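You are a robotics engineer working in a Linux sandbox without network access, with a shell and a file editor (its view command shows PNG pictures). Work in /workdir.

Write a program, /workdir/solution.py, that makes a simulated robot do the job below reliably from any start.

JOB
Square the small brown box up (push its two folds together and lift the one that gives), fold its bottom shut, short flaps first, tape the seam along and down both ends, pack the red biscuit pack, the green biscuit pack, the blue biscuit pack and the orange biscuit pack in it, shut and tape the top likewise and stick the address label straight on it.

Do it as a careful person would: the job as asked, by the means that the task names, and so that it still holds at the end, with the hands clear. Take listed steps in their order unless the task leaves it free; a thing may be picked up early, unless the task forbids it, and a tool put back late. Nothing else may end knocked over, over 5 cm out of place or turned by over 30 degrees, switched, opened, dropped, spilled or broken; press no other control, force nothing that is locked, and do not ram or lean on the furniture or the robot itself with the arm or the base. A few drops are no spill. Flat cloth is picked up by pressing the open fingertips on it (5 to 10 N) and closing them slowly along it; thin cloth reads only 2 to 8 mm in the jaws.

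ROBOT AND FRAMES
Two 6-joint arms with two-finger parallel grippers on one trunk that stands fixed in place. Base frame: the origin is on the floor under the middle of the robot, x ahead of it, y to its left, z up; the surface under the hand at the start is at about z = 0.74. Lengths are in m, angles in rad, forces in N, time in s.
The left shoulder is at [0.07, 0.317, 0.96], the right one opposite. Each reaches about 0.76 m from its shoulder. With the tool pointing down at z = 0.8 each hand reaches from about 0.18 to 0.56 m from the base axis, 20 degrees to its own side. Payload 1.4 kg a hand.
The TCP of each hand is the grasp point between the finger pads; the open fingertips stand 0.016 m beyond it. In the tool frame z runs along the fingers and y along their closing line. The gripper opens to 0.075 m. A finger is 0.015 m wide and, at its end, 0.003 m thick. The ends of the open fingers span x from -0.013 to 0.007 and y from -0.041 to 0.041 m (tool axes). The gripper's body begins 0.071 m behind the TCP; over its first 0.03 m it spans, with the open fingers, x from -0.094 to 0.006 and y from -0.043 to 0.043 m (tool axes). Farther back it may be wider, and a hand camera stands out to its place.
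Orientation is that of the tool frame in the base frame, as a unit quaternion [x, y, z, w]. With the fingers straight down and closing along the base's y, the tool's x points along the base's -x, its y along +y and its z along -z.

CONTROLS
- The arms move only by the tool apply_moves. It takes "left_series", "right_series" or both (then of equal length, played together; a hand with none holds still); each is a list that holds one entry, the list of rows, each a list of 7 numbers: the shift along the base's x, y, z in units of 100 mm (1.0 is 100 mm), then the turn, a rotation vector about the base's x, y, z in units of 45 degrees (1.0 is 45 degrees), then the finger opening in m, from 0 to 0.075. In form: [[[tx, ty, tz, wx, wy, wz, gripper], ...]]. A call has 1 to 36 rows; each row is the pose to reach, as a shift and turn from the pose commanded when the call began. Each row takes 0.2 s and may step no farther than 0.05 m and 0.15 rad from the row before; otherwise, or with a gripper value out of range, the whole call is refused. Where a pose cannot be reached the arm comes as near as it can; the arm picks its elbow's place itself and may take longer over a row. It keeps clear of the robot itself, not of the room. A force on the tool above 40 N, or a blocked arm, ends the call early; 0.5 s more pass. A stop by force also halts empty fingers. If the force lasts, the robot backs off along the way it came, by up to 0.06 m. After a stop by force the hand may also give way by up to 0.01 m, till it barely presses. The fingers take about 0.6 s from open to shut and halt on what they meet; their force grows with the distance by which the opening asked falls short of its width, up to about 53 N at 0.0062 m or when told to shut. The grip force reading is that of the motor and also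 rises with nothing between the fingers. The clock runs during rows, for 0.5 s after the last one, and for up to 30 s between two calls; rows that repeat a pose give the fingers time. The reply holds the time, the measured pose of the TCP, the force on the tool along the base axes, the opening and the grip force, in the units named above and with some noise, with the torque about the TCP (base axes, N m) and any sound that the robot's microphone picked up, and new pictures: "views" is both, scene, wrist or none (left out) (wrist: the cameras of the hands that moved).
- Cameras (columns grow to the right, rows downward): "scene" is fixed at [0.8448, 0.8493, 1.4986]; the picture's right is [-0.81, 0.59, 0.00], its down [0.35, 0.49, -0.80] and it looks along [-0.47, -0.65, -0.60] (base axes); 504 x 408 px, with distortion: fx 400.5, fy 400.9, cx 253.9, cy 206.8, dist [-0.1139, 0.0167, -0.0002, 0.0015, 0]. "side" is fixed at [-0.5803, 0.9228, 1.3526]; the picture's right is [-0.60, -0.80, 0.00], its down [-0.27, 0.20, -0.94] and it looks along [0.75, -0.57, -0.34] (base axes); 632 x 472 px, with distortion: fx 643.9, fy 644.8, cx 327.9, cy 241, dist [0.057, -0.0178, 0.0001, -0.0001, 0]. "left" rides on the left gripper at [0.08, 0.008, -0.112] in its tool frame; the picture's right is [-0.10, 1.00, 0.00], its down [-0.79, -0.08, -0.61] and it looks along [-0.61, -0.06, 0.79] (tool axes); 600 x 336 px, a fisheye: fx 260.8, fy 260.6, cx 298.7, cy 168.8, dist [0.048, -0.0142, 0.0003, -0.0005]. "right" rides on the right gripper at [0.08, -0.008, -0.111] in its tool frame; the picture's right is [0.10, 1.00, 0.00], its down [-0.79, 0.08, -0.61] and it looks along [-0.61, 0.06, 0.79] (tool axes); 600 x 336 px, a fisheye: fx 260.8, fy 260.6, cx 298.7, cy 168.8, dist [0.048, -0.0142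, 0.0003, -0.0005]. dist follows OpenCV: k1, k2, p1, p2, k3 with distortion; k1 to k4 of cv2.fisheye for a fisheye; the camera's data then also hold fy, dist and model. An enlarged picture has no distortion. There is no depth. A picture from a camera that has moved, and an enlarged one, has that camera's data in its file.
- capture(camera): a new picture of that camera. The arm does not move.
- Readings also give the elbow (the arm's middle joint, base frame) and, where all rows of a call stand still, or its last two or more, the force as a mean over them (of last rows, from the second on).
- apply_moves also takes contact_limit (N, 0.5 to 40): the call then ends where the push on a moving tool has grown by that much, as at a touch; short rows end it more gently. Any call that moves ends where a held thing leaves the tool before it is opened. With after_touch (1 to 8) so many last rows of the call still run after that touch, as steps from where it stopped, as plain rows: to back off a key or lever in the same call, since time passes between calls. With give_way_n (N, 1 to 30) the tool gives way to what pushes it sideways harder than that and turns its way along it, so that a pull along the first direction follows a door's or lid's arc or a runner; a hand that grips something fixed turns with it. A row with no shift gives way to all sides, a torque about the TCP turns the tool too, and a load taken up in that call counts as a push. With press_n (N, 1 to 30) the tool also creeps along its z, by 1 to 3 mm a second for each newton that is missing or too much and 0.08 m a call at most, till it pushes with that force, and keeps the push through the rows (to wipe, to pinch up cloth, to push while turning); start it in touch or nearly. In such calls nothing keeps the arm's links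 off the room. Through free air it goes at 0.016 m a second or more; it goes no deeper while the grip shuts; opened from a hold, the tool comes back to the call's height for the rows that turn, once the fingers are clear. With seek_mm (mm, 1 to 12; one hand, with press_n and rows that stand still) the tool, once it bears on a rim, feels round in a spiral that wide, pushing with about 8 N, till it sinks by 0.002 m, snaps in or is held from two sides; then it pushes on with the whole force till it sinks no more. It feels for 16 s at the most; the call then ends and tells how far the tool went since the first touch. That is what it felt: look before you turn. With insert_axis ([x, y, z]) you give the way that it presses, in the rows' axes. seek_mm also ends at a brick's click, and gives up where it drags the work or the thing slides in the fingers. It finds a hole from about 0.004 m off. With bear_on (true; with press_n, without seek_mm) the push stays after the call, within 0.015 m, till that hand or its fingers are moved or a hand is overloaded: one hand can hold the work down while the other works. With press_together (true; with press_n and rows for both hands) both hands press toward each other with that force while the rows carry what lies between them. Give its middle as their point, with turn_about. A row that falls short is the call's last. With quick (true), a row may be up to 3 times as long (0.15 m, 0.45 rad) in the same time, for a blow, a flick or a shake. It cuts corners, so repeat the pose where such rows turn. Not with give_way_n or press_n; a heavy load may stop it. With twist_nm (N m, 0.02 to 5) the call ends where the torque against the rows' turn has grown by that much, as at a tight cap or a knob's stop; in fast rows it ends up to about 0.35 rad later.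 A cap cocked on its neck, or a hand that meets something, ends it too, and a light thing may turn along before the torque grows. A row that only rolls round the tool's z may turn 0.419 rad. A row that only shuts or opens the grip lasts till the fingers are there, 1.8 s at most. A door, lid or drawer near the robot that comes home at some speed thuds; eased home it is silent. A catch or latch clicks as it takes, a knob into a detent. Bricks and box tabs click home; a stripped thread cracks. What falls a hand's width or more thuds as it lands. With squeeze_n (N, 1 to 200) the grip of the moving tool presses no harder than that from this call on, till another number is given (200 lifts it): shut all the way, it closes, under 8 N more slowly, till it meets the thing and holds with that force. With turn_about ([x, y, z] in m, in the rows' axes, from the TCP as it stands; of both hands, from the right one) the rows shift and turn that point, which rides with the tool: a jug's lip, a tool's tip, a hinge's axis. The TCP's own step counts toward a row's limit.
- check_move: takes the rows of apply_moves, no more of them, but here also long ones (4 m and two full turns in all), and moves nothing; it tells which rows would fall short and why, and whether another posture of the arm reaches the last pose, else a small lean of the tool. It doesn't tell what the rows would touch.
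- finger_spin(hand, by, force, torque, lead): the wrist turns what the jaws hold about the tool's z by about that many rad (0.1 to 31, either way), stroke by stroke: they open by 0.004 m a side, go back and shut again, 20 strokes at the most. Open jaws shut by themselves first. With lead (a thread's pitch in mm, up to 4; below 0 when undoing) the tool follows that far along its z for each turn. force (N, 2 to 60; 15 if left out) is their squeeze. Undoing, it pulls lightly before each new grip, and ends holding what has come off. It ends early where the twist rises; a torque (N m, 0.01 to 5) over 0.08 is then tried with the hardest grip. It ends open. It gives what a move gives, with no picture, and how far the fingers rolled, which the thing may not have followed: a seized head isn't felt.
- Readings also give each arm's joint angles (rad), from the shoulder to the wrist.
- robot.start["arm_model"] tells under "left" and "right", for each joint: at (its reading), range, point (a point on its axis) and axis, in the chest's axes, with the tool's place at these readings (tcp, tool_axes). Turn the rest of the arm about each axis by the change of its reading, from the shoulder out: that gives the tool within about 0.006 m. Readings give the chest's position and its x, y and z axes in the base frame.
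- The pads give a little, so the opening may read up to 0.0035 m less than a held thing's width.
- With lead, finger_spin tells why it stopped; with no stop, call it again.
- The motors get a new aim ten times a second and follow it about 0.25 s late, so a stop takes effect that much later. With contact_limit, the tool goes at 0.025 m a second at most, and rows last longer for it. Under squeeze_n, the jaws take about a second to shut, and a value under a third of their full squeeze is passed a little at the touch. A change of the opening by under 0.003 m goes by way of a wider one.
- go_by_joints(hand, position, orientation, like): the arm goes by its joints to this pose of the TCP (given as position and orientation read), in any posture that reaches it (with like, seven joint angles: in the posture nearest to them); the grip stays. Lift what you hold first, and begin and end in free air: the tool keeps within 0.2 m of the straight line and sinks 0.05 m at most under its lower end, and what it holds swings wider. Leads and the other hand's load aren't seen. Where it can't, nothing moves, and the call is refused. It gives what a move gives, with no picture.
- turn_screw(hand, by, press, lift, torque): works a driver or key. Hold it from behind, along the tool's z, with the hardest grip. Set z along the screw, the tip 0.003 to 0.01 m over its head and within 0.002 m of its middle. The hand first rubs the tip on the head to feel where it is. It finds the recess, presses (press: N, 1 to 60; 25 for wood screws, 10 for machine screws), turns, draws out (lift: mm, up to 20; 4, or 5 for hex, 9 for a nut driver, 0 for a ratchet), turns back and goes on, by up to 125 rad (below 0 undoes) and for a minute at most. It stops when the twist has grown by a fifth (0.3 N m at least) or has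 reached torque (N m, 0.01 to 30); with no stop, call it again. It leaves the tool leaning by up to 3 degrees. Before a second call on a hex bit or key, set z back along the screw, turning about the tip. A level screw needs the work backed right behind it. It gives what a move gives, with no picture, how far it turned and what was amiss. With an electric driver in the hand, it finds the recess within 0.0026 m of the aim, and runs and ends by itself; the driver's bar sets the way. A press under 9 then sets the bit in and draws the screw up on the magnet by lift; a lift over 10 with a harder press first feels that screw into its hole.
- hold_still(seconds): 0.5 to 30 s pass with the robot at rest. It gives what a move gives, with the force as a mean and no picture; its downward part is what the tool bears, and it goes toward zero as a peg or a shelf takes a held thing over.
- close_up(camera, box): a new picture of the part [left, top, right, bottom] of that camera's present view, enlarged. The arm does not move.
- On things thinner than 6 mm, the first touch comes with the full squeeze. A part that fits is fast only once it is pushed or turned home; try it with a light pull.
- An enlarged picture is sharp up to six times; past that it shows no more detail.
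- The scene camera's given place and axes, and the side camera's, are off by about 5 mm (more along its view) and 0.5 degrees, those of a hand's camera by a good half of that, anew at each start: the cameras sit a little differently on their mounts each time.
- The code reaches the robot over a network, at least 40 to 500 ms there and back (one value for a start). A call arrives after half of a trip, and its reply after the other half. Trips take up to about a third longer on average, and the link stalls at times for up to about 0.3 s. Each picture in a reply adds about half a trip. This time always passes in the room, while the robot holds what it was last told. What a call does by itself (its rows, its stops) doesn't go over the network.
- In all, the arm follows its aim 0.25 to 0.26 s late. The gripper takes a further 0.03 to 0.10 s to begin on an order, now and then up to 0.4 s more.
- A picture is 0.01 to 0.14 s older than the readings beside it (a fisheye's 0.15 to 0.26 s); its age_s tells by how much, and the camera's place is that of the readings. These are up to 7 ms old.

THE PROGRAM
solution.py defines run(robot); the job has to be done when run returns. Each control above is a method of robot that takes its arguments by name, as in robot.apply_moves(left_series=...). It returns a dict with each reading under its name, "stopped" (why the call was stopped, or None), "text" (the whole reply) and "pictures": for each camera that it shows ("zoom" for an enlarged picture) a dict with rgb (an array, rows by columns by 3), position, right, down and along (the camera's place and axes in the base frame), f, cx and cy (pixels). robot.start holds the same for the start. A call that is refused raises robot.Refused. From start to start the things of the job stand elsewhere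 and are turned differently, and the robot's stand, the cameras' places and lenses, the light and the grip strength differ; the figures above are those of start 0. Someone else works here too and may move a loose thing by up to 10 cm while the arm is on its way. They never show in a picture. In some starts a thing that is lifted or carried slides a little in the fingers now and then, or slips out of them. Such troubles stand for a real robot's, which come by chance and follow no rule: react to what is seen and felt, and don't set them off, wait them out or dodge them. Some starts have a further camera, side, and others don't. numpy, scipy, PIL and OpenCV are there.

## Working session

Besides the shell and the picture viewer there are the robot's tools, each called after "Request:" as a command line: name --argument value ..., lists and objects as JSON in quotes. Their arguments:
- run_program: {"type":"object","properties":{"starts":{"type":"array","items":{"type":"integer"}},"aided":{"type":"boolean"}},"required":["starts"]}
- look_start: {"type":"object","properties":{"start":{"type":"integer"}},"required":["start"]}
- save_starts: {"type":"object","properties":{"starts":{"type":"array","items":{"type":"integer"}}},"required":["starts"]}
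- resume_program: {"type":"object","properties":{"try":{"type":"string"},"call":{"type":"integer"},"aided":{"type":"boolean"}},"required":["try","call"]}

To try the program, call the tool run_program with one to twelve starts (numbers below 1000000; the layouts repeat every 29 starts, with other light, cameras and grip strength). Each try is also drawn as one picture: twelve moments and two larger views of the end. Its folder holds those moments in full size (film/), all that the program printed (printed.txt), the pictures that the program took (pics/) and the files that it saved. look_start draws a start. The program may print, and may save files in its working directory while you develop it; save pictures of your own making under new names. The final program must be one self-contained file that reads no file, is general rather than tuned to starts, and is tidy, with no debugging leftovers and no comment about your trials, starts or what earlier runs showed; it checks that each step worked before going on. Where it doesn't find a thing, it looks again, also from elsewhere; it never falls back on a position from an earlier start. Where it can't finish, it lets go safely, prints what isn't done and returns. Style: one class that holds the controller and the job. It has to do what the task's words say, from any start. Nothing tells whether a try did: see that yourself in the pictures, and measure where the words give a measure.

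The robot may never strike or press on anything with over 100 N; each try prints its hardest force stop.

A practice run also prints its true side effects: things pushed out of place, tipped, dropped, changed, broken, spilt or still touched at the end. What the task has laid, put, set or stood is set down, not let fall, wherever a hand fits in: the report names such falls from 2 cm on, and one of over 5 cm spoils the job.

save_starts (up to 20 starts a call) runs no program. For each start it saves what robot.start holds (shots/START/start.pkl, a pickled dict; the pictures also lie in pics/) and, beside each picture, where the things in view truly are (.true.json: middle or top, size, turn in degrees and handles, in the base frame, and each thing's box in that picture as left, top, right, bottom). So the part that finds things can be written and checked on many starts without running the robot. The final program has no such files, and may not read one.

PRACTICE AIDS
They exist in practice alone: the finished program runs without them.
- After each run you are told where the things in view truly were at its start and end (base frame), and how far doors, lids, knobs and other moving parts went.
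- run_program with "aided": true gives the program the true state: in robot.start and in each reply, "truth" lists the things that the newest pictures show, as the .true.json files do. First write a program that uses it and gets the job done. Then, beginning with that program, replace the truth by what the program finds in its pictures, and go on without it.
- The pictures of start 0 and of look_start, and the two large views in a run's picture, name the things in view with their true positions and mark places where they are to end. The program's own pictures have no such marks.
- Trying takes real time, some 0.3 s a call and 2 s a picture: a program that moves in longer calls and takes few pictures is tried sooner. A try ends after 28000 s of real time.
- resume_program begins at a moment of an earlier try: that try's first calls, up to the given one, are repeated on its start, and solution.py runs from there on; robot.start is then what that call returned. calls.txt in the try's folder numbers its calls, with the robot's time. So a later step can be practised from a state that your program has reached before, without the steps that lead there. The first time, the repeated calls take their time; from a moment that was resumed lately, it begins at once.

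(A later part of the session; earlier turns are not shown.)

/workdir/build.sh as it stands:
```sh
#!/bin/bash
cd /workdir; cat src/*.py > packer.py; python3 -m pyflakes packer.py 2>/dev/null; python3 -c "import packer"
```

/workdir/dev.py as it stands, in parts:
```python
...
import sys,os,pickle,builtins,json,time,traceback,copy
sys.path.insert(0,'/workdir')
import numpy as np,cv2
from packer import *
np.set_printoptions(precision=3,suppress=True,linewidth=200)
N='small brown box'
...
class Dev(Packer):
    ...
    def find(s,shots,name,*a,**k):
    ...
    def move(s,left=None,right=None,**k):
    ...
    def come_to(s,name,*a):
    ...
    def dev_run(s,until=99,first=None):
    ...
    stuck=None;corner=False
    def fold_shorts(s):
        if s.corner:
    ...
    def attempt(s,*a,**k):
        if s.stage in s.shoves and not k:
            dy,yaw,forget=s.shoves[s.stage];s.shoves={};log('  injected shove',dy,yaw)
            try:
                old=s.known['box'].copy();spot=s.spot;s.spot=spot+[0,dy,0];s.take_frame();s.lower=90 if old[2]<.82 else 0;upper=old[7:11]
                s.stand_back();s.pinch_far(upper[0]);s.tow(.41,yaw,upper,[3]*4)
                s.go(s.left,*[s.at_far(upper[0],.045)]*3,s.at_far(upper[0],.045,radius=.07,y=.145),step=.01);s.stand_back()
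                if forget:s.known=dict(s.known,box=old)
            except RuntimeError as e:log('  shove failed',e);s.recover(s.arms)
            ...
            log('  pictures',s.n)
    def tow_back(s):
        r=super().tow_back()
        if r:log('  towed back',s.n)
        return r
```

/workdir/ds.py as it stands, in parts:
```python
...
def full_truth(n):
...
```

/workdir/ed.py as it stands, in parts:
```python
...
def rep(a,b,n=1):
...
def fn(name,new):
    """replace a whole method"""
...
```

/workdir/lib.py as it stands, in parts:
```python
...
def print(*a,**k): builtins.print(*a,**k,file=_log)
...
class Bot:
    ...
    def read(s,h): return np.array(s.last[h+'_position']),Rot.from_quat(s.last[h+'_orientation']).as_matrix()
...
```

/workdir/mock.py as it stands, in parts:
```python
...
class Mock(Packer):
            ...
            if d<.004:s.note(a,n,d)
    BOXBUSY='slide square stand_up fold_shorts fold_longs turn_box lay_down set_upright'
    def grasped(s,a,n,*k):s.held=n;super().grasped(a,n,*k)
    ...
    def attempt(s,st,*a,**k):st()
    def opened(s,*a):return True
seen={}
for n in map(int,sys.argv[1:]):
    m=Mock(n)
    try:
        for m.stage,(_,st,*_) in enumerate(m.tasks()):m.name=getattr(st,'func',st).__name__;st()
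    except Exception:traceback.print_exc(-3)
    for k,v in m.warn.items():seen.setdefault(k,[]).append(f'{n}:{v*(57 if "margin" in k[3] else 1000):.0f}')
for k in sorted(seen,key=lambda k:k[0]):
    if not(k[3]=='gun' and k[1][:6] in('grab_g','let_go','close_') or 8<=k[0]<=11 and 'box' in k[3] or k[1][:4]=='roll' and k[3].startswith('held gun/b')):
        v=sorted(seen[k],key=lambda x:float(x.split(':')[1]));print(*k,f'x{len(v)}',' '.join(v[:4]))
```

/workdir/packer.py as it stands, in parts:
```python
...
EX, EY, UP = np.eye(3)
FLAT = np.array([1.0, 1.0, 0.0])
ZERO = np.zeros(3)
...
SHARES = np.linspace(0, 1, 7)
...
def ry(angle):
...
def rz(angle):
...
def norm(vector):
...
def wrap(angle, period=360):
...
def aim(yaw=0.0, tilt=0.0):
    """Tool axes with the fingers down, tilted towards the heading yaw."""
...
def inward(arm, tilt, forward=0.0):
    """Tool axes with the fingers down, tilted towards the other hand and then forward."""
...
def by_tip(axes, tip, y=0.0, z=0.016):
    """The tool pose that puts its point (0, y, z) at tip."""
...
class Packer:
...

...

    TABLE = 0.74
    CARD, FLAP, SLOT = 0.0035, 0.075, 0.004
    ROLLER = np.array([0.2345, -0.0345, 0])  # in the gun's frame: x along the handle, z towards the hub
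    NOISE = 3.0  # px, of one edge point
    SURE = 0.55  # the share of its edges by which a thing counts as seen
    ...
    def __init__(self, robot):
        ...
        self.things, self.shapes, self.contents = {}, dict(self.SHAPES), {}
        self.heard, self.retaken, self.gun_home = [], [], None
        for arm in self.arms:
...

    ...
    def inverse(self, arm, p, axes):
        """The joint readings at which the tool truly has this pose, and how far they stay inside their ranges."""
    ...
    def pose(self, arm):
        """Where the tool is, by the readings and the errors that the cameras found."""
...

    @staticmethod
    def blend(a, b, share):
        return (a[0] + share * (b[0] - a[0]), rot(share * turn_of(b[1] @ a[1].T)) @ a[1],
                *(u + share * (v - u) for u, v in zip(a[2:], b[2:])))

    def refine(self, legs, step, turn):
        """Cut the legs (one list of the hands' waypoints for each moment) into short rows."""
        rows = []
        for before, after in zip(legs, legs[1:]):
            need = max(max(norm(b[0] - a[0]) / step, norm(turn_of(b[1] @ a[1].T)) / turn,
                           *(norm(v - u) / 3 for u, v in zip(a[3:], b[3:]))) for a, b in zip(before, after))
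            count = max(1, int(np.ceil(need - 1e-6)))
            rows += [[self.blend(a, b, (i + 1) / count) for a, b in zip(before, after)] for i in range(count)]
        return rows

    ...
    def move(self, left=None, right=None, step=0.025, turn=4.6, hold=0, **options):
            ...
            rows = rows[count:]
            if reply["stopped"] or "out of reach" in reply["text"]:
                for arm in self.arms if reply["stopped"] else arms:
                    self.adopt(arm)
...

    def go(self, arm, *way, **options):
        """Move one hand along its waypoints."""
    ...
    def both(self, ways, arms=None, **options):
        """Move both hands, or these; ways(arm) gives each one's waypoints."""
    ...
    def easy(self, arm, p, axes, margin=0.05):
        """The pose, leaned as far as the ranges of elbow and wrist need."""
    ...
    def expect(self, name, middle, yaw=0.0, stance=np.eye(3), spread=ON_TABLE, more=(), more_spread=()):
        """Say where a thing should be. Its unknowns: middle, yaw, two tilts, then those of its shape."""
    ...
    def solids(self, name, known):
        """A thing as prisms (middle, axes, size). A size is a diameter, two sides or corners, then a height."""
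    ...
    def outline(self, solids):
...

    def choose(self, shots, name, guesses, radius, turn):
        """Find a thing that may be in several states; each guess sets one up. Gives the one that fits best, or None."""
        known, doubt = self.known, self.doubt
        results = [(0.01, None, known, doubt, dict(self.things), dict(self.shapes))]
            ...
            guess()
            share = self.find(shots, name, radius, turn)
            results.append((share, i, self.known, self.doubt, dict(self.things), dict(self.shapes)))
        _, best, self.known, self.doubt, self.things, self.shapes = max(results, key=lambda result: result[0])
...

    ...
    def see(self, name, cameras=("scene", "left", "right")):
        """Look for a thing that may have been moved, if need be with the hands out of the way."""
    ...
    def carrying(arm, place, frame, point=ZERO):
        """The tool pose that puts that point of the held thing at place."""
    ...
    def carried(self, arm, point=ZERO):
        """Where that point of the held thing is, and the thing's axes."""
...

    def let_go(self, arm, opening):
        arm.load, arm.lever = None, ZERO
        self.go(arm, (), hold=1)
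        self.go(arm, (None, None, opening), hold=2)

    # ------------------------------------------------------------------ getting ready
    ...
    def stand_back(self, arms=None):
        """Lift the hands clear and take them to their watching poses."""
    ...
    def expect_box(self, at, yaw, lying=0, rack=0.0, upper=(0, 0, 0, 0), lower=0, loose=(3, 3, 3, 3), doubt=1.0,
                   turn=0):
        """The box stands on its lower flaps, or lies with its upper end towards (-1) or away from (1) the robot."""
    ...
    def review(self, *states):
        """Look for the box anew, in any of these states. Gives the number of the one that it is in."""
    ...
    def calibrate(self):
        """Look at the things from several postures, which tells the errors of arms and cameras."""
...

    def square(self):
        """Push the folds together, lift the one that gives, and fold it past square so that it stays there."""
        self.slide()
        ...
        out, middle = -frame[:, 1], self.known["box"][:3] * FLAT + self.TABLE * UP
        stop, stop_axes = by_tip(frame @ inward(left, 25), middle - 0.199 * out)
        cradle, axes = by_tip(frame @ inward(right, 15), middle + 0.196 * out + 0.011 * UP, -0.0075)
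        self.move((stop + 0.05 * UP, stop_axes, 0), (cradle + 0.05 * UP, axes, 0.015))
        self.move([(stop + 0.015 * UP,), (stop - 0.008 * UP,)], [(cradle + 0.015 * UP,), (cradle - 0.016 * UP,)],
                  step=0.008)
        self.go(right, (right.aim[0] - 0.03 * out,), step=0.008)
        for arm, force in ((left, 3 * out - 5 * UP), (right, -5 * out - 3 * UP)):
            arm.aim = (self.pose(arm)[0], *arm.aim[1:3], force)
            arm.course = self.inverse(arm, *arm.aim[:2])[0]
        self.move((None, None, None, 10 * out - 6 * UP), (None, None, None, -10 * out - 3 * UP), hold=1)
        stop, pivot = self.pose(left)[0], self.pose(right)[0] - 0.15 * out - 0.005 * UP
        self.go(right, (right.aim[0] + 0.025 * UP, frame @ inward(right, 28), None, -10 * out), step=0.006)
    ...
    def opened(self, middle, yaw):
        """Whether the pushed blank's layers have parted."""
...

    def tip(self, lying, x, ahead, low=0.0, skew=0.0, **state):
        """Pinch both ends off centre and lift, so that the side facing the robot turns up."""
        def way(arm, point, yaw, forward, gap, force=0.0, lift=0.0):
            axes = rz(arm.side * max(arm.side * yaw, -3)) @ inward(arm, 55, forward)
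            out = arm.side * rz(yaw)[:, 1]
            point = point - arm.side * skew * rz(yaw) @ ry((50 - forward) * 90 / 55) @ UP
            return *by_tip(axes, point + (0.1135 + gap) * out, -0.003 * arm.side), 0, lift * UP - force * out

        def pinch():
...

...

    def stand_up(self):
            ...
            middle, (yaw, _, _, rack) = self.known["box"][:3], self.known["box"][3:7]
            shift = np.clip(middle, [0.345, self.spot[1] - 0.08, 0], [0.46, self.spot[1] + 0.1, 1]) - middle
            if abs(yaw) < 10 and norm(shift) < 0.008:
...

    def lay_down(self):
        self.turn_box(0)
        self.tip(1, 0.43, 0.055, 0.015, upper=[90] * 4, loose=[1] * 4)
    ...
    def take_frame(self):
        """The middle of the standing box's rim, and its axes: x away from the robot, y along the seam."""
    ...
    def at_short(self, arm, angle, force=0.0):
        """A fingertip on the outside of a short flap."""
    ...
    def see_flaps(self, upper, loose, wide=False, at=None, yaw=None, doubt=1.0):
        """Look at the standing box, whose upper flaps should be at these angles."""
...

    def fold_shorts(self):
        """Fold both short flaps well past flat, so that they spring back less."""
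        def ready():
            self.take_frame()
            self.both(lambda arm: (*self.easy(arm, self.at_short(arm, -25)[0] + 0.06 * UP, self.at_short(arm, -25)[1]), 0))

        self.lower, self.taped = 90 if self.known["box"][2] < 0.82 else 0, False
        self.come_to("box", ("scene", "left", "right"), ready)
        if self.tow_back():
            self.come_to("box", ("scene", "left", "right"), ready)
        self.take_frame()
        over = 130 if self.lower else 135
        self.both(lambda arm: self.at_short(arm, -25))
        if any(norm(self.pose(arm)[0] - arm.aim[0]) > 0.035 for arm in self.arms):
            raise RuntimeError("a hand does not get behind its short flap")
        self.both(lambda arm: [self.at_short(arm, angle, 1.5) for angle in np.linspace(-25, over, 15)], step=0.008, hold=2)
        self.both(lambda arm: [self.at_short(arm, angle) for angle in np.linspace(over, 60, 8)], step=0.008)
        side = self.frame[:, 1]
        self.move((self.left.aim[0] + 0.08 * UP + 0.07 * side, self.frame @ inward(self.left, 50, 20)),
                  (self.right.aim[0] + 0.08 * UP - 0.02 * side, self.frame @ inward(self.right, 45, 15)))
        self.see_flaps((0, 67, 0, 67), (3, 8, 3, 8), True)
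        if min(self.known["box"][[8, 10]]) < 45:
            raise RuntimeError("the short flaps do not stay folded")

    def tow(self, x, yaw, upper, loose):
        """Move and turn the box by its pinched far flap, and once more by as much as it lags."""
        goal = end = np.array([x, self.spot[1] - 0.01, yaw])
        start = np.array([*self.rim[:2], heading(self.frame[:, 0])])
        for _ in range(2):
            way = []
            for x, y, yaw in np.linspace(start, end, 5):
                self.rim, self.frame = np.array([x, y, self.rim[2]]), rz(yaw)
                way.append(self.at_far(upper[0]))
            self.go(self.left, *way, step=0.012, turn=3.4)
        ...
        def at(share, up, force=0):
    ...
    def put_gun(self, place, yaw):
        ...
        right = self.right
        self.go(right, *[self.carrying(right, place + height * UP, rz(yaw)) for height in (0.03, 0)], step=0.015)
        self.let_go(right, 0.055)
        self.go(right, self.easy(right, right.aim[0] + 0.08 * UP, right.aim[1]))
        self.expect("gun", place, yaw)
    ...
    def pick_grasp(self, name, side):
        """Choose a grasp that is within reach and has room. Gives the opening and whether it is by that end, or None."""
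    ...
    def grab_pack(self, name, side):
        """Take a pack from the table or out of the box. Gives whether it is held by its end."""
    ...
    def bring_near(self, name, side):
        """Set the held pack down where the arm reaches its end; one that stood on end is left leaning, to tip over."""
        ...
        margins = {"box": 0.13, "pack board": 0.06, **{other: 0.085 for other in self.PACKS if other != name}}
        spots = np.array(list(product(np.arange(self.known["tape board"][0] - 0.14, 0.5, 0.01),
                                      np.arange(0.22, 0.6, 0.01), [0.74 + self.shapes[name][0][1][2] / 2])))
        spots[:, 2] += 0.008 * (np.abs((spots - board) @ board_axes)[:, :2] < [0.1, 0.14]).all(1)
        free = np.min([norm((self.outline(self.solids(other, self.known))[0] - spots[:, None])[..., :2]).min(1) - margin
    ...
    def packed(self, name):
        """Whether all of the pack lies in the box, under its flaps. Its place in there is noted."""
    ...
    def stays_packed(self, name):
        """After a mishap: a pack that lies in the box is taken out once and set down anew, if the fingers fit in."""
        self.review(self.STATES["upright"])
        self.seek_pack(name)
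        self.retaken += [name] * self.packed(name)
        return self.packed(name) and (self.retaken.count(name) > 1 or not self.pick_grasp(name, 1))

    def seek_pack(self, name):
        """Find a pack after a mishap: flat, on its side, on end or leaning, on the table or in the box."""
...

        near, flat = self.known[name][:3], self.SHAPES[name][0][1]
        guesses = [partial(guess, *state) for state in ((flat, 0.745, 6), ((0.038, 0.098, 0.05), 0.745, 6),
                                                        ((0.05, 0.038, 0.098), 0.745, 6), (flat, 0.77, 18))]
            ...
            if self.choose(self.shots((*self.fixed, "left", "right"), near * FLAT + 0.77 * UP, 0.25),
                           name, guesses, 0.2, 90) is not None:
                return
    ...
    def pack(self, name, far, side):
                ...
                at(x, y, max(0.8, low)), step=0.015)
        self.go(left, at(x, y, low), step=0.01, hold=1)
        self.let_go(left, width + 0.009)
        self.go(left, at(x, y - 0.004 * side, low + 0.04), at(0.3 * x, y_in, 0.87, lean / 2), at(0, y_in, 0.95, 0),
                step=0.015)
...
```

```bash
cd /workdir && cp -r src old/src_075 && cat > /tmp/e.py <<'EOF'
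from ed import *
# C: small shortfalls
rep('''            if reply["stopped"] or "out of reach" in reply["text"]:
''','''            gaps = re.findall(r"short by ([\\d.]+) m and ([\\d.]+) rad", reply["text"])
            if reply["stopped"] or any(float(shift) > 0.006 or float(angle) > 0.06 for shift, angle in gaps):
''')
rep('''    def let_go(self, arm, opening):
        arm.load, arm.lever = None, ZERO
''','''    def let_go(self, arm, opening):
        middle, frame = self.carried(arm)
        self.expect(arm.holds, middle, 0, frame, self.LOOSE)
        arm.load, arm.lever = None, ZERO
''')
rep('''    def choose(self, shots, name, guesses, radius, turn):
        """Find a thing that may be in several states; each guess sets one up. Gives the one that fits best, or None."""
''','''    def choose(self, shots, name, guesses, radius, turn, oddness=lambda: 0):
        """Find a thing that may be in several states; each guess sets one up. Gives the one that fits best, or None."""
''')
rep('''            share = self.find(shots, name, radius, turn)
            results.append((share, i,''','''            share = self.find(shots, name, radius, turn) - oddness()
            results.append((share, i,''')
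rep('''        near, flat = self.known[name][:3], self.SHAPES[name][0][1]
''','''        def oddness():
            low = self.outline(self.solids(name, self.known))[0][:, 2].min()
            floats = min(abs(low - 0.746), abs(low - 0.785)) > 0.01  # neither on the ground nor on a pack
            return 0.06 * (abs(self.known[name][2] - low - flat[2] / 2) > 0.005) + 0.2 * floats

        near, flat = self.known[name][:3], self.SHAPES[name][0][1]
''')
rep('''name, guesses, 0.2, 90) is not None:''','''name, guesses, 0.2, 90, oddness) is not None:''')
rep('''        """After a mishap: a pack that lies in the box is taken out once and set down anew, if the fingers fit in."""
        self.review(self.STATES["upright"])
        self.seek_pack(name)
        self.retaken += [name] * self.packed(name)
        return self.packed(name) and (self.retaken.count(name) > 1 or not self.pick_grasp(name, 1))
''','''        """After a mishap: a pack that has fallen into the box is taken out once and set down, if the fingers fit in."""
        self.review(self.STATES["upright"])
        self.seek_pack(name)
        if not self.packed(name):
            return False
        settled, self.settled = name in self.settled, self.settled | {name}
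        return settled or not self.pick_grasp(name, 1)
''')
rep('self.heard, self.retaken, self.gun_home = [], [], None','self.heard, self.settled, self.gun_home = [], set(), None')
rep('''        self.go(left, at(x, y, low), step=0.01, hold=1)
''','''        self.go(left, at(x, y, low), step=0.01, hold=1)
        self.settled.add(name)
''')
# D
rep('''        spots = np.array(list(product(np.arange(self.known["tape board"][0] - 0.14, 0.5, 0.01),
                                      np.arange(0.22, 0.6, 0.01), [0.74 + self.shapes[name][0][1][2] / 2])))
''','''        edge = self.outline(self.solids("pack board", self.known))[0][:, 1].max()  # the table may end there
        spots = np.array(list(product(np.arange(self.known["tape board"][0] - 0.14, 0.5, 0.01),
                                      np.arange(0.22, edge - 0.04, 0.01), [0.74 + self.shapes[name][0][1][2] / 2])))
''')
# E
rep('''        self.go(right, *[self.carrying(right, place + height * UP, rz(yaw)) for height in (0.03, 0)], step=0.015)
''','''        self.go(right, *[self.carrying(right, place + height * UP, rz(yaw))
                         for height in (0.03, 0.015, 0.009, 0.005, 0.002, 0)], step=0.016)
''')
# A
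rep('''        cradle, axes = by_tip(frame @ inward(right, 15), middle + 0.196 * out + 0.011 * UP, -0.0075)
        self.move((stop + 0.05 * UP, stop_axes, 0), (cradle + 0.05 * UP, axes, 0.015))
        self.move([(stop + 0.015 * UP,), (stop - 0.008 * UP,)], [(cradle + 0.015 * UP,), (cradle - 0.016 * UP,)],
                  step=0.008)
        self.go(right, (right.aim[0] - 0.03 * out,), step=0.008)
        for arm, force in ((left, 3 * out - 5 * UP), (right, -5 * out - 3 * UP)):
            arm.aim = (self.pose(arm)[0], *arm.aim[1:3], force)
            arm.course = self.inverse(arm, *arm.aim[:2])[0]
        self.move((None, None, None, 10 * out - 6 * UP), (None, None, None, -10 * out - 3 * UP), hold=1)
''','''        self.clamp_folds(frame, middle)
''')
rep('''        stop, stop_axes = by_tip(frame @ inward(left, 25), middle - 0.199 * out)
''','')
rep('''    def square(self):
''','''    def clamp_folds(self, frame, middle):
        """Push the blank's folds together, with the right one between the slightly open fingers."""
        left, right, out = self.left, self.right, -frame[:, 1]
        stop, stop_axes = by_tip(frame @ inward(left, 25), middle - 0.199 * out)
        cradle, axes = by_tip(frame @ inward(right, 15), middle + self.CRADLE * out + 0.011 * UP, -0.0075)
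        self.move((stop + 0.05 * UP, stop_axes, 0), (cradle + 0.05 * UP, axes, 0.015))
        for push in (0.03, 0.012, 0.012):
            self.move([(stop + 0.015 * UP,), (stop - 0.008 * UP,)], [(cradle + 0.015 * UP,), (cradle - 0.016 * UP,)],
                      step=0.008)
            self.go(right, (right.aim[0] - push * out,), step=0.008)
            for arm, force in ((left, 3 * out - 5 * UP), (right, -5 * out - 3 * UP)):
                arm.aim = (self.pose(arm)[0], *arm.aim[1:3], force)
                arm.course = self.inverse(arm, *arm.aim[:2])[0]
            self.move((None, None, None, 10 * out - 6 * UP), (None, None, None, -10 * out - 3 * UP), hold=1)
            spare = (self.pose(right)[0] - self.pose(left)[0]) @ out - 0.371
            if spare < 0.004:
                return
            cradle += ((self.pose(right)[0] - cradle) @ out - min(spare, 0.013)) * out
            self.both(lambda arm: [(None, None, None, ZERO), (arm.aim[0] + 0.025 * UP,)], step=0.012)
        raise RuntimeError("the fold does not get between the fingers")

    def square(self):
''')
rep('''    CARD, FLAP, SLOT = 0.0035, 0.075, 0.004
''','''    CARD, FLAP, SLOT = 0.0035, 0.075, 0.004
    CRADLE = 0.194  # from the blank's middle to the fingertip that pushes its fold
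''')
rep('[0.46, self.spot[1] + 0.1, 1]','[0.46, self.spot[1] + 0.125, 1]')
# B
rep('''    def tip(self, lying, x, ahead, low=0.0, skew=0.0, **state):
        """Pinch both ends off centre and lift, so that the side facing the robot turns up."""
        def way(arm, point, yaw, forward, gap, force=0.0, lift=0.0):
            axes = rz(arm.side * max(arm.side * yaw, -3)) @ inward(arm, 55, forward)
            out = arm.side * rz(yaw)[:, 1]
            point = point - arm.side * skew * rz(yaw) @ ry((50 - forward) * 90 / 55) @ UP
            return *by_tip(axes, point + (0.1135 + gap) * out, -0.003 * arm.side), 0, lift * UP - force * out
''','''    @staticmethod
    def at_end(arm, point, yaw, forward, gap, force=0.0, lift=0.0):
        """A fingertip at the end wall on its side, in line with that point inside the box."""
        axes = rz(arm.side * max(arm.side * yaw, -3)) @ inward(arm, 55, forward)
        out = arm.side * rz(yaw)[:, 1]
        return *by_tip(axes, point + (0.1135 + gap) * out, -0.003 * arm.side), 0, lift * UP - force * out

    def tip(self, lying, x, ahead, low=0.0, skew=0.0, **state):
        """Pinch both ends off centre and lift, so that the side facing the robot turns up."""
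        def way(arm, point, yaw, forward, *more):
            point = point - arm.side * skew * rz(yaw) @ ry((50 - forward) * 90 / 55) @ UP
            return self.at_end(arm, point, yaw, forward, *more)
''')
fn('tow_back','')
rep('''    def lay_down(self):
''','''    def slide_back(self):
        """Slide the open box back between the fingertips if it stands far from its spot. Gives whether it did."""
        def way(arm, share, gap, force=0.0, up=0.0):
            return self.at_end(arm, start + share * shift + up * UP, yaw + share * turn, 20, gap, force)

        start, (yaw, _, _, rack, *upper) = self.known["box"][:3] + 0.01 * UP, self.known["box"][3:11]
        shift, turn = (self.spot - 0.015 * EX - start) * FLAT, -wrap(yaw + rack / 2)
        if norm(shift) < 0.07 and abs(turn) < 20:
            return False
        self.stand_back()
        self.both(lambda arm: [way(arm, 0, 0.05, up=0.12), way(arm, 0, 0.025)], hold=1)
        self.both(lambda arm: [way(arm, 0, -0.003, force) for force in (0, 4)], step=0.006)
        self.both(lambda arm: [way(arm, share, -0.003, 4) for share in SHARES[1:]], step=0.008, turn=2.3, hold=2)
        self.both(lambda arm: [way(arm, 1, -0.003), way(arm, 1, 0.04), way(arm, 1, 0.05, up=0.12)], step=0.012)
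        self.stand_back()
        self.see_flaps(upper, [4] * 4, True, start + shift, yaw + turn, 2)
        return True

    def lay_down(self):
''')
rep('        self.tow_back()\n','        self.slide_back()\n')
fn('fold_shorts','''
    def fold_shorts(self):
        """Fold both short flaps well past flat, so that they spring back less; once more if a hand is held up."""
        def ready():
            self.take_frame()
            self.both(lambda arm: (*self.easy(arm, self.at_short(arm, -25)[0] + 0.06 * UP, self.at_short(arm, -25)[1]), 0))

        def lag():
            return max(norm(self.pose(arm)[0] - arm.aim[0]) for arm in self.arms)

        self.lower, self.taped = 90 if self.known["box"][2] < 0.82 else 0, False
        over = 130 if self.lower else 135
        for _ in range(2):
            self.come_to("box", ("scene", "left", "right"), ready)
            if self.slide_back():
                self.come_to("box", ("scene", "left", "right"), ready)
            self.take_frame()
            self.both(lambda arm: self.at_short(arm, -25))
            if lag() > 0.035:
                raise RuntimeError("a hand does not get behind its short flap")
            self.both(lambda arm: [self.at_short(arm, angle, 1.5) for angle in np.linspace(-25, over, 15)],
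                      step=0.008, hold=2)
            creased = lag() < 0.025
            self.both(lambda arm: [self.at_short(arm, angle) for angle in np.linspace(over, 60, 8)], step=0.008)
            side = self.frame[:, 1]
            self.move((self.left.aim[0] + 0.08 * UP + 0.07 * side, self.frame @ inward(self.left, 50, 20)),
                      (self.right.aim[0] + 0.08 * UP - 0.02 * side, self.frame @ inward(self.right, 45, 15)))
            self.see_flaps((0, 67, 0, 67), (3, 8, 3, 8), True)
            if creased:
                break
        if min(self.known["box"][[8, 10]]) < 45:
            raise RuntimeError("the short flaps do not stay folded")
''')
EOF
PYTHONPATH=.:$PYTHONPATH python3 /tmp/e.py && ./build.sh && grep -n "retaken\|tow_back" packer.py dev.py; grep -h "fold_shorts" runs/075_start*/moves.txt | awk '{print $2}' | sort | uniq -c
```

```text
dev.py:44:            s.shapes=dict(s.SHAPES);s.heard=[];s.retaken=[];s.contents={};s.__dict__.update(d);s.robot=robot;s.reply=robot.start;s.fresh={}
dev.py:196:    def tow_back(s):
dev.py:197:        r=super().tow_back()
     19 fold_shorts:1100
     19 fold_shorts:1103
     19 fold_shorts:1104
     19 fold_shorts:1106
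```

```bash
cd /workdir && cat > /tmp/e.py <<'EOF'
from ed import *
rep('''        for push in (0.03, 0.012, 0.012):
            self.move([(stop + 0.015 * UP,), (stop - 0.008 * UP,)], [(cradle + 0.015 * UP,), (cradle - 0.016 * UP,)],
                      step=0.008)
''','''        self.go(left, (stop + 0.015 * UP,), (stop - 0.008 * UP,), step=0.008)
        for push in (0.03, 0.012, 0.012):
            self.go(right, (cradle + 0.015 * UP,), (cradle - 0.016 * UP,), step=0.008)
''')
rep('''            self.both(lambda arm: [(None, None, None, ZERO), (arm.aim[0] + 0.025 * UP,)], step=0.012)
''','''            self.move((None, None, None, -5 * UP), [(None, None, None, ZERO), (right.aim[0] + 0.025 * UP,)], step=0.012)
''')
rep('''        self.slide_back()
        if not self.grab_pack''','''        self.slide_back()
        self.take_frame()
        if not self.grab_pack''')
s=open('dev.py').read()
s=s.replace("s.retaken=[];","s.settled=set();")
a=s.index("                old=s.known['box'].copy()");b=s.index("                if forget:")
s=s[:a]+'''                old=s.known['box'].copy();spot=s.spot;s.lower=90 if old[2]<.82 else 0;s.stand_back();s.see('box')
                k=s.known['box'];start=k[:3]+.01*UP;shift=np.array([*dy,0]);y0=k[3];upper=k[7:11]
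                way=lambda arm,sh,gap,force=0.,up=0.:s.at_end(arm,start+sh*shift+up*UP,y0+sh*yaw,20,gap,force)
                s.both(lambda arm:[way(arm,0,.05,up=.12),way(arm,0,.025)],hold=1)
                s.both(lambda arm:[way(arm,0,-.003,f) for f in(0,4)],step=.006)
                s.both(lambda arm:[way(arm,x,-.003,4) for x in SHARES[1:]],step=.008,turn=2.3,hold=2)
                s.both(lambda arm:[way(arm,1,-.003),way(arm,1,.04),way(arm,1,.05,up=.12)],step=.012);s.stand_back()
                s.see_flaps(upper,[4]*4,True,start+shift,y0+yaw,2)
'''+s[b:]
s=s.replace("tow_back","slide_back").replace("towed back","slid back")
open('dev.py','w').write(s)
s=open('mock.py').read()
s=s.replace("    def opened(s,*a):return True\n","""    def opened(s,*a):return True
    def pose(s,a):
        p,R=super().pose(a)
        return (p+.02*EY if a.side<0 and sys._getframe(1).f_code.co_name=='clamp_folds' and sys._getframe(1).f_lineno in SPARE else p),R
    def slide_back(s):
        if s.stage in SHOVE:s.known['box'][[0,1,3]]+=SHOVE[s.stage]
        return super().slide_back()
SPARE=[i+1 for i,l in enumerate(open('/workdir/packer.py')) if 'spare = ' in l]
SHOVE=eval(os.environ.get('SHOVE','{}'))
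""").replace("BOXBUSY='slide square","BOXBUSY='slide square")
open('mock.py','w').write(s)
EOF
PYTHONPATH=.:$PYTHONPATH python3 /tmp/e.py && ./build.sh && nproc && (timeout 250 python3 mock.py 0 1 2 3 4 5 6 7 8 9 > /tmp/m1.txt 2>&1 & timeout 250 python3 mock.py 10 11 12 13 14 15 16 17 18 > /tmp/m2.txt 2>&1 & SHOVE='{4:(0.03,-0.08,25),8:(-0.05,0.08,-25),12:(0.08,0.03,-10)}' timeout 250 python3 mock.py 0 3 7 11 18 > /tmp/m3.txt 2>&1; wait); cat /tmp/m1.txt; echo; cat /tmp/m2.txt; echo; grep -i "slide_back\|Error" /tmp/m3.txt
```

```text
2
1 drag:881 r lean x2 6:-16 2:-10
1 drag:882 r lean x2 6:-16 2:-10
1 drag:883 r lean x2 6:-15 2:-9
1 clamp_folds:919 l red x1 2:4
1 clamp_folds:926 l red x1 2:4
1 square:944 l red x1 2:4
1 square:956 l red x1 2:4
1 square:960 l red x1 2:4
1 clamp_folds:919 l green x2 4:-5 7:2
1 clamp_folds:926 l green x2 4:-5 7:2
1 square:944 l green x2 4:-5 7:2
1 square:956 l green x2 4:-5 7:2
1 square:960 l green x2 4:-2 7:2
1 square:961 l green x1 4:3
1 clamp_folds:919 l blue x1 5:-5
1 clamp_folds:926 l blue x1 5:-5
1 square:944 l blue x1 5:-5
1 square:956 l blue x1 5:-5
1 square:960 l blue x1 5:-2
1 square:961 l blue x1 5:3
1 come_to:703 r lean x1 6:-4
2 tip:1007 l lean x1 4:-4
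5 pinch_far:1182 l lean x1 4:-4
7 tip:1005 r gun x1 7:-0
7 tip:1006 r gun x1 7:2
9 above:1524 l lean x9 0:-9 5:-9 1:-7 6:-7
9 above:1524 l leaflet x1 2:-18
9 close_on:748 l leaflet x1 2:-34
9 close_on:750 l leaflet x1 2:-6
10 above:1524 l lean x9 5:-9 7:-9 8:-9 9:-9
11 above:1524 l lean x9 1:-9 7:-9 9:-9 4:-8
11 close_on:748 l leaflet x1 2:-1
11 close_on:750 l leaflet x1 2:-1
13 fold_near:1204 l lean x1 4:-3
13 tow:1168 l lean x1 4:-3

Traceback (most recent call last):
  File "/workdir/mock.py", line 90, in <module>
    m=Mock(n)
  File "/workdir/mock.py", line 12, in __init__
    s.K=truth_known(s.T);super().__init__(Rob(n))
        ~~~~~~~~~~~^^^^^
  File "/workdir/ds.py", line 15, in truth_known
    f=np.array(T['small brown box']['centre']);b=np.array(T['small brown box back wall']['centre']);v=b-f
                                                          ~^^^^^^^^^^^^^^^^^^^^^^^^^^^^^
KeyError: 'small brown box back wall'

8 slide_back:1070 r slab x5 0:-5 3:-5 7:-5 11:-5
8 slide_back:1073 r gun x2 18:-9 7:-2
8 slide_back:1072 r gun x1 18:2
12 slide_back:1070 l lean x1 18:-4
```

```bash
cd /workdir && cat ds.py | head -30; python3 - <<'EOF'
from ds import *
for n in range(19):
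    T=full_truth(n);print(n,[k for k in T if 'wall' in k or 'box'==k[-3:]].__len__(), 'small brown box back wall' in T,end='; ')
EOF
```

```text
from dev import *
import glob
def dataset(run):
    return [(unpack_shot(a),T) for a,T in records(f'/workdir/runs/{run}/shots.pkl')]
def mont(ims,cols,w,path='/workdir/pics/a.png'):
    ims=[cv2.resize(im,(w,int(w*im.shape[0]/im.shape[1])),interpolation=cv2.INTER_AREA if im.shape[1]>w else cv2.INTER_CUBIC) for im in ims]
    h=max(i.shape[0] for i in ims);ims=[np.pad(i,((0,h-i.shape[0]),(0,0),(0,0))) for i in ims]
    ims+=[np.zeros_like(ims[0])]*(-len(ims)%cols)
    cv2.imwrite(path,np.vstack([np.hstack(ims[i:i+cols]) for i in range(0,len(ims),cols)])[...,::-1])
class FakeRobot:
    def __init__(s,n): s.start=pickle.load(open(f'/workdir/shots/{n}/start.pkl','rb'))
def truth_known(T):
    """my parameters from the truth of a flat start"""
    K={}
    f=np.array(T['small brown box']['centre']);b=np.array(T['small brown box back wall']['centre']);v=b-f
    K['box']=[*(f+b)[:2]/2,.7462,T['small brown box']['yaw']+90+(180 if abs(wrap(heading(v)-T['small brown box']['yaw']))>90 else 0),-90,0,-88]+[0]*8
    for c in Packer.PACKS:t=T[c+' biscuit pack'];K[c]=[*t['centre'],wrap(t['yaw']-90,180),0,0]
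    t=T['pack board'];K['pack board']=[*t['centre'],wrap(t['yaw'],180),0,0]
    t=T['tape board'];K['tape board']=[*t['centre'],wrap(t['yaw']+90,180),0,0]
    t=T['address label'];K['feeder']=[*t['centre'],wrap(t['yaw']+90,180),0,0]
    t=T['red tape gun'];H=np.array(t['handles'][0]);K['gun']=[*H,heading(t['centre']-H)-10.3,0,0]
    return {k:np.array(v,float) for k,v in K.items()}
def overlay(s,shot,names,k=1,shade=True):
    im=shot['rgb'].copy();s.edges(shot)
    if shade:im[shot['work']['clear']==0]=(im[shot['work']['clear']==0]*.6+[0,0,80]).astype(np.uint8)
    im=cv2.resize(im,None,fx=k,fy=k,interpolation=cv2.INTER_CUBIC)
    v=s.linear(shot,names,names)
    if len(v.pixel)<3:return im
    miss,st=s.misses(v,0,2.5)
    for p,ok in zip(v.pixel,(st>.25)&(abs(miss)<1.6)):
0 4 True; 1 3 True; 2 3 True; 3 4 True; 4 3 True; 5 3 True; 6 3 True; 7 4 True; 8 3 True; 9 4 True; 10 4 True; 11 3 True; 12 3 True; 13 1 False; 14 3 True; 15 3 True; 16 2 False; 17 3 True; 18 3 True; 
```

```bash
cd /workdir && timeout 250 python3 mock.py 10 11 12 14 15 17 18 2>&1 | grep -v "lean"; cat > t_spots.py <<'EOF'
"""is there a regrasp spot for every pack in every layout?"""
import sys;sys.argv=sys.argv[:1]
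from mock import *
for n in [0,1,2,3,4,5,6,7,8,9,10,11,12,14,15,17,18]:
    m=Mock(n);m.stage=0;m.name='calibrate';m.calibrate();m.name='pack';out=[]
    m.expect_box((.4,m.spot[1]),0,lower=90);m.take_frame();K=dict(m.known);T=dict(m.things)
    edge=m.outline(m.solids('pack board',m.known))[0][:,1].max()
    for name,side in zip(m.PACKS,(1,-1,1,-1)):
        m.known=dict(K);m.things=dict(T);m.left.load=None
        try:
            m.stand_back();be=m.grab_pack(name,side);m.bring_near(name,side);p=m.known[name][:2]
            gap=min(norm(m.known[o][:2]-p) for o in m.PACKS if o!=name)
            be2=m.grab_pack(name,side);out.append(f'{name[0]}{int(be)}{int(be2)} {r0(p,1e3)} g{gap*1e3:.0f}')
        except RuntimeError as e:out.append(f'{name[0]} FAIL {e}')
    print(n,f'{edge*1e3:.0f}',*out,flush=True)
EOF
timeout 500 python3 t_spots.py
```

```text
7 tip:1005 r gun x1 18:-8
7 tip:1006 r gun x1 18:-7
7 tip:1007 r gun x1 18:3
8 close_on:750 l leaflet x1 12:-3
10 above:1524 l leaflet x1 17:-20
10 close_on:748 l leaflet x1 17:-20
10 close_on:750 l leaflet x1 17:-29
10 grab_pack:1532 l leaflet x1 17:-21
11 above:1524 l leaflet x1 14:-5
11 close_on:748 l leaflet x1 14:-15
0 630 r FAIL missed the red g FAIL missed the green b FAIL missed the blue o FAIL missed the orange
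1 554 r FAIL missed the red g FAIL missed the green b FAIL missed the blue o FAIL missed the orange
2 606 r FAIL missed the red g FAIL missed the green b FAIL missed the blue o FAIL missed the orange
3 650 r FAIL missed the red g FAIL missed the green b FAIL missed the blue o FAIL missed the orange
4 551 r FAIL missed the red g FAIL missed the green b FAIL missed the blue o FAIL missed the orange
5 538 r FAIL missed the red g FAIL missed the green b FAIL missed the blue o FAIL missed the orange
6 694 r FAIL missed the red g FAIL missed the green b FAIL missed the blue o FAIL missed the orange
7 649 r FAIL missed the red g FAIL missed the green b FAIL missed the blue o FAIL missed the orange
8 665 r FAIL missed the red g FAIL missed the green b FAIL missed the blue o FAIL missed the orange
9 557 r FAIL missed the red g FAIL missed the green b FAIL missed the blue o FAIL missed the orange
10 580 r FAIL missed the red g FAIL missed the green b FAIL missed the blue o FAIL missed the orange
11 565 r FAIL missed the red g FAIL missed the green b FAIL missed the blue o FAIL missed the orange
12 589 r FAIL missed the red g FAIL missed the green b FAIL missed the blue o FAIL missed the orange
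14 574 r FAIL missed the red g FAIL missed the green b FAIL missed the blue o FAIL missed the orange
15 668 r FAIL missed the red g FAIL missed the green b FAIL missed the blue o FAIL missed the orange
17 538 r FAIL missed the red g FAIL missed the green b FAIL missed the blue o FAIL missed the orange
18 762 r FAIL missed the red g FAIL missed the green b FAIL missed the blue o FAIL missed the orange
```

```bash
cd /workdir && python3 - <<'EOF'
s=open('t_spots.py').read()
s=s.replace("for n in [0,1,2,3,4,5,6,7,8,9,10,11,12,14,15,17,18]:\n","def pack(n):\n")+"import os\nfor n in eval(os.environ['L']):pack(n)\n"
open('t_spots.py','w').write(s)
EOF
(L='[0,1,2,3,4,5,6,7]' timeout 200 python3 t_spots.py > /tmp/s1 2>&1 & L='[8,9,10,11,12,14,15,17,18]' timeout 200 python3 t_spots.py > /tmp/s2 2>&1; wait); cat /tmp/s1 /tmp/s2
```

```text
0 630 r00 [408 300] g171 g11 [408 300] g136 b11 [308 350] g197 o11 [308 350] g132
1 554 r11 [315 290] g205 g11 [315 290] g127 b11 [315 300] g125 o11 [315 290] g127
2 606 r11 [406 430] g185 g00 [406 430] g133 b00 [426 530] g177 o00 [426 530] g136
3 650 r11 [455 280] g155 g11 [495 290] g152 b11 [335 530] g99 o11 [425 580] g99
4 551 r11 [410 500] g100 g11 [400 290] g184 b00 [490 290] g125 o11 [490 290] g142
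5 538 r00 [479 250] g86 g11 [499 250] g94 b11 [459 330] g99 o11 [409 420] g99
6 694 r00 [347 470] g139 g11 [347 470] g173 b00 [397 380] g133 o11 [397 380] g191
7 649 r11 [309 580] g156 g11 [319 300] g159 b00 [319 590] g155 o11 [319 590] g147
8 665 r11 [337 320] g133 g11 [337 320] g133 b11 [337 320] g133 o11 [337 320] g209
9 557 r11 [413 350] g100 g11 [493 300] g88 b11 [433 460] g103 o11 [363 510] g85
10 580 r11 [377 380] g101 g11 [467 320] g101 b11 [317 540] g187 o11 [317 540] g107
11 565 r00 [485 440] g89 g11 [405 480] g100 b11 [485 350] g103 o11 [385 370] g100
12 589 r00 [414 300] g132 g00 [404 300] g135 b11 [404 300] g199 o11 [404 300] g135
14 574 r11 [378 480] g194 g11 [378 480] g131 b00 [418 530] g152 o00 [418 530] g152
15 668 r11 [379 370] g133 g11 [379 370] g196 b00 [499 380] g135 o11 [499 380] g180
17 538 r00 [414 290] g152 g11 [414 290] g154 b00 [424 270] g144 o11 [424 270] g163
18 762 r11 [345 470] g198 g00 [495 360] g157 b11 [315 560] g161 o00 [315 560] g143
```

```bash
cd /workdir && sed -i "s/m.name='pack';out/m.name='pack';m.stage=8;out/" t_spots.py && (L='[0,1,2,3,4,5,6,7]' timeout 200 python3 t_spots.py > /tmp/s1 2>&1 & L='[8,9,10,11,12,14,15,17,18]' timeout 200 python3 t_spots.py > /tmp/s2 2>&1; wait); cat /tmp/s1 /tmp/s2 | grep -c "[rgbo][01]0 \|FAIL"; cat /tmp/s1 /tmp/s2 | grep "[rgbo][01]0 \|FAIL"; tail -12 solution.py
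```

```text
0
        if s.stage in(5,13,15,17) and not k:
            s.take_frame()
            for c in s.fixed:s.picture(c,s.rim,.14)
            log('  pictures',s.n)
    def tow_back(s):
        r=super().tow_back()
        if r:log('  towed back',s.n)
        return r

def run(robot):
    if not robot.start.get('truth'):return Packer(robot).run()
    s=Dev(robot);s.shoves={1:{9:(.08,0,False)},8:{12:(-.07,0,True)},12:{4:(.08,0,True)},16:{10:(.085,10,True)}}.get(s.layout(),{});s.dev_run()
```

```bash
cd /workdir && sed -i 's/dy,yaw,forget=s.shoves\[s.stage\];s.shoves={};/s.shoves=dict(s.shoves);dy,yaw,forget=s.shoves.pop(s.stage);/' dev.py && cat > logged.sh <<'EOF'
#!/bin/bash
# self-contained solution.py = packer + dev wrapper; $1 = python run after s=Dev(robot)
cd /workdir; python3 - "$1" <<'E'
import sys
p=open('packer.py').read();p=p[:p.index('def run(robot):')]
d=open('dev.py').read().replace("sys.path.insert(0,'/workdir')\n",'').replace('from packer import *\n','')
open('solution.py','w').write(p+d+"\ndef run(robot):\n    s=Dev(robot);s.limit=9;key=round(float(sum(robot.start['pictures']['scene']['position'])),3)\n    "+(sys.argv[1] or 'pass')+"\n    s.dev_run()\n")
E
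python3 -c "import solution"
EOF
chmod +x logged.sh; python3 - <<'EOF'
import pickle
for n in (1,8):
    s=pickle.load(open(f'/workdir/shots/{n}/start.pkl','rb'));print(n,round(float(sum(s['pictures']['scene']['position'])),3),list(s['pictures']))
EOF
```

```text
1 3.656 ['scene', 'right', 'left', 'side']
8 2.786 ['scene', 'right', 'left', 'side']
```

```bash
cd /workdir && ./logged.sh "s.shoves={3.656:{4:((.03,-.075),20,True),12:((.06,.05),0,True)},2.786:{9:((-.02,.08),-15,True),12:((.0,-.08),10,False)}}.get(key,{});s.CRADLE=.206 if s.shoves else s.CRADLE" && tail -5 solution.py
```

```text
def run(robot):
    s=Dev(robot);s.limit=9;key=round(float(sum(robot.start['pictures']['scene']['position'])),3)
    s.shoves={3.656:{4:((.03,-.075),20,True),12:((.06,.05),0,True)},2.786:{9:((-.02,.08),-15,True),12:((.0,-.08),10,False)}}.get(key,{});s.CRADLE=.206 if s.shoves else s.CRADLE
    s.dev_run()
```

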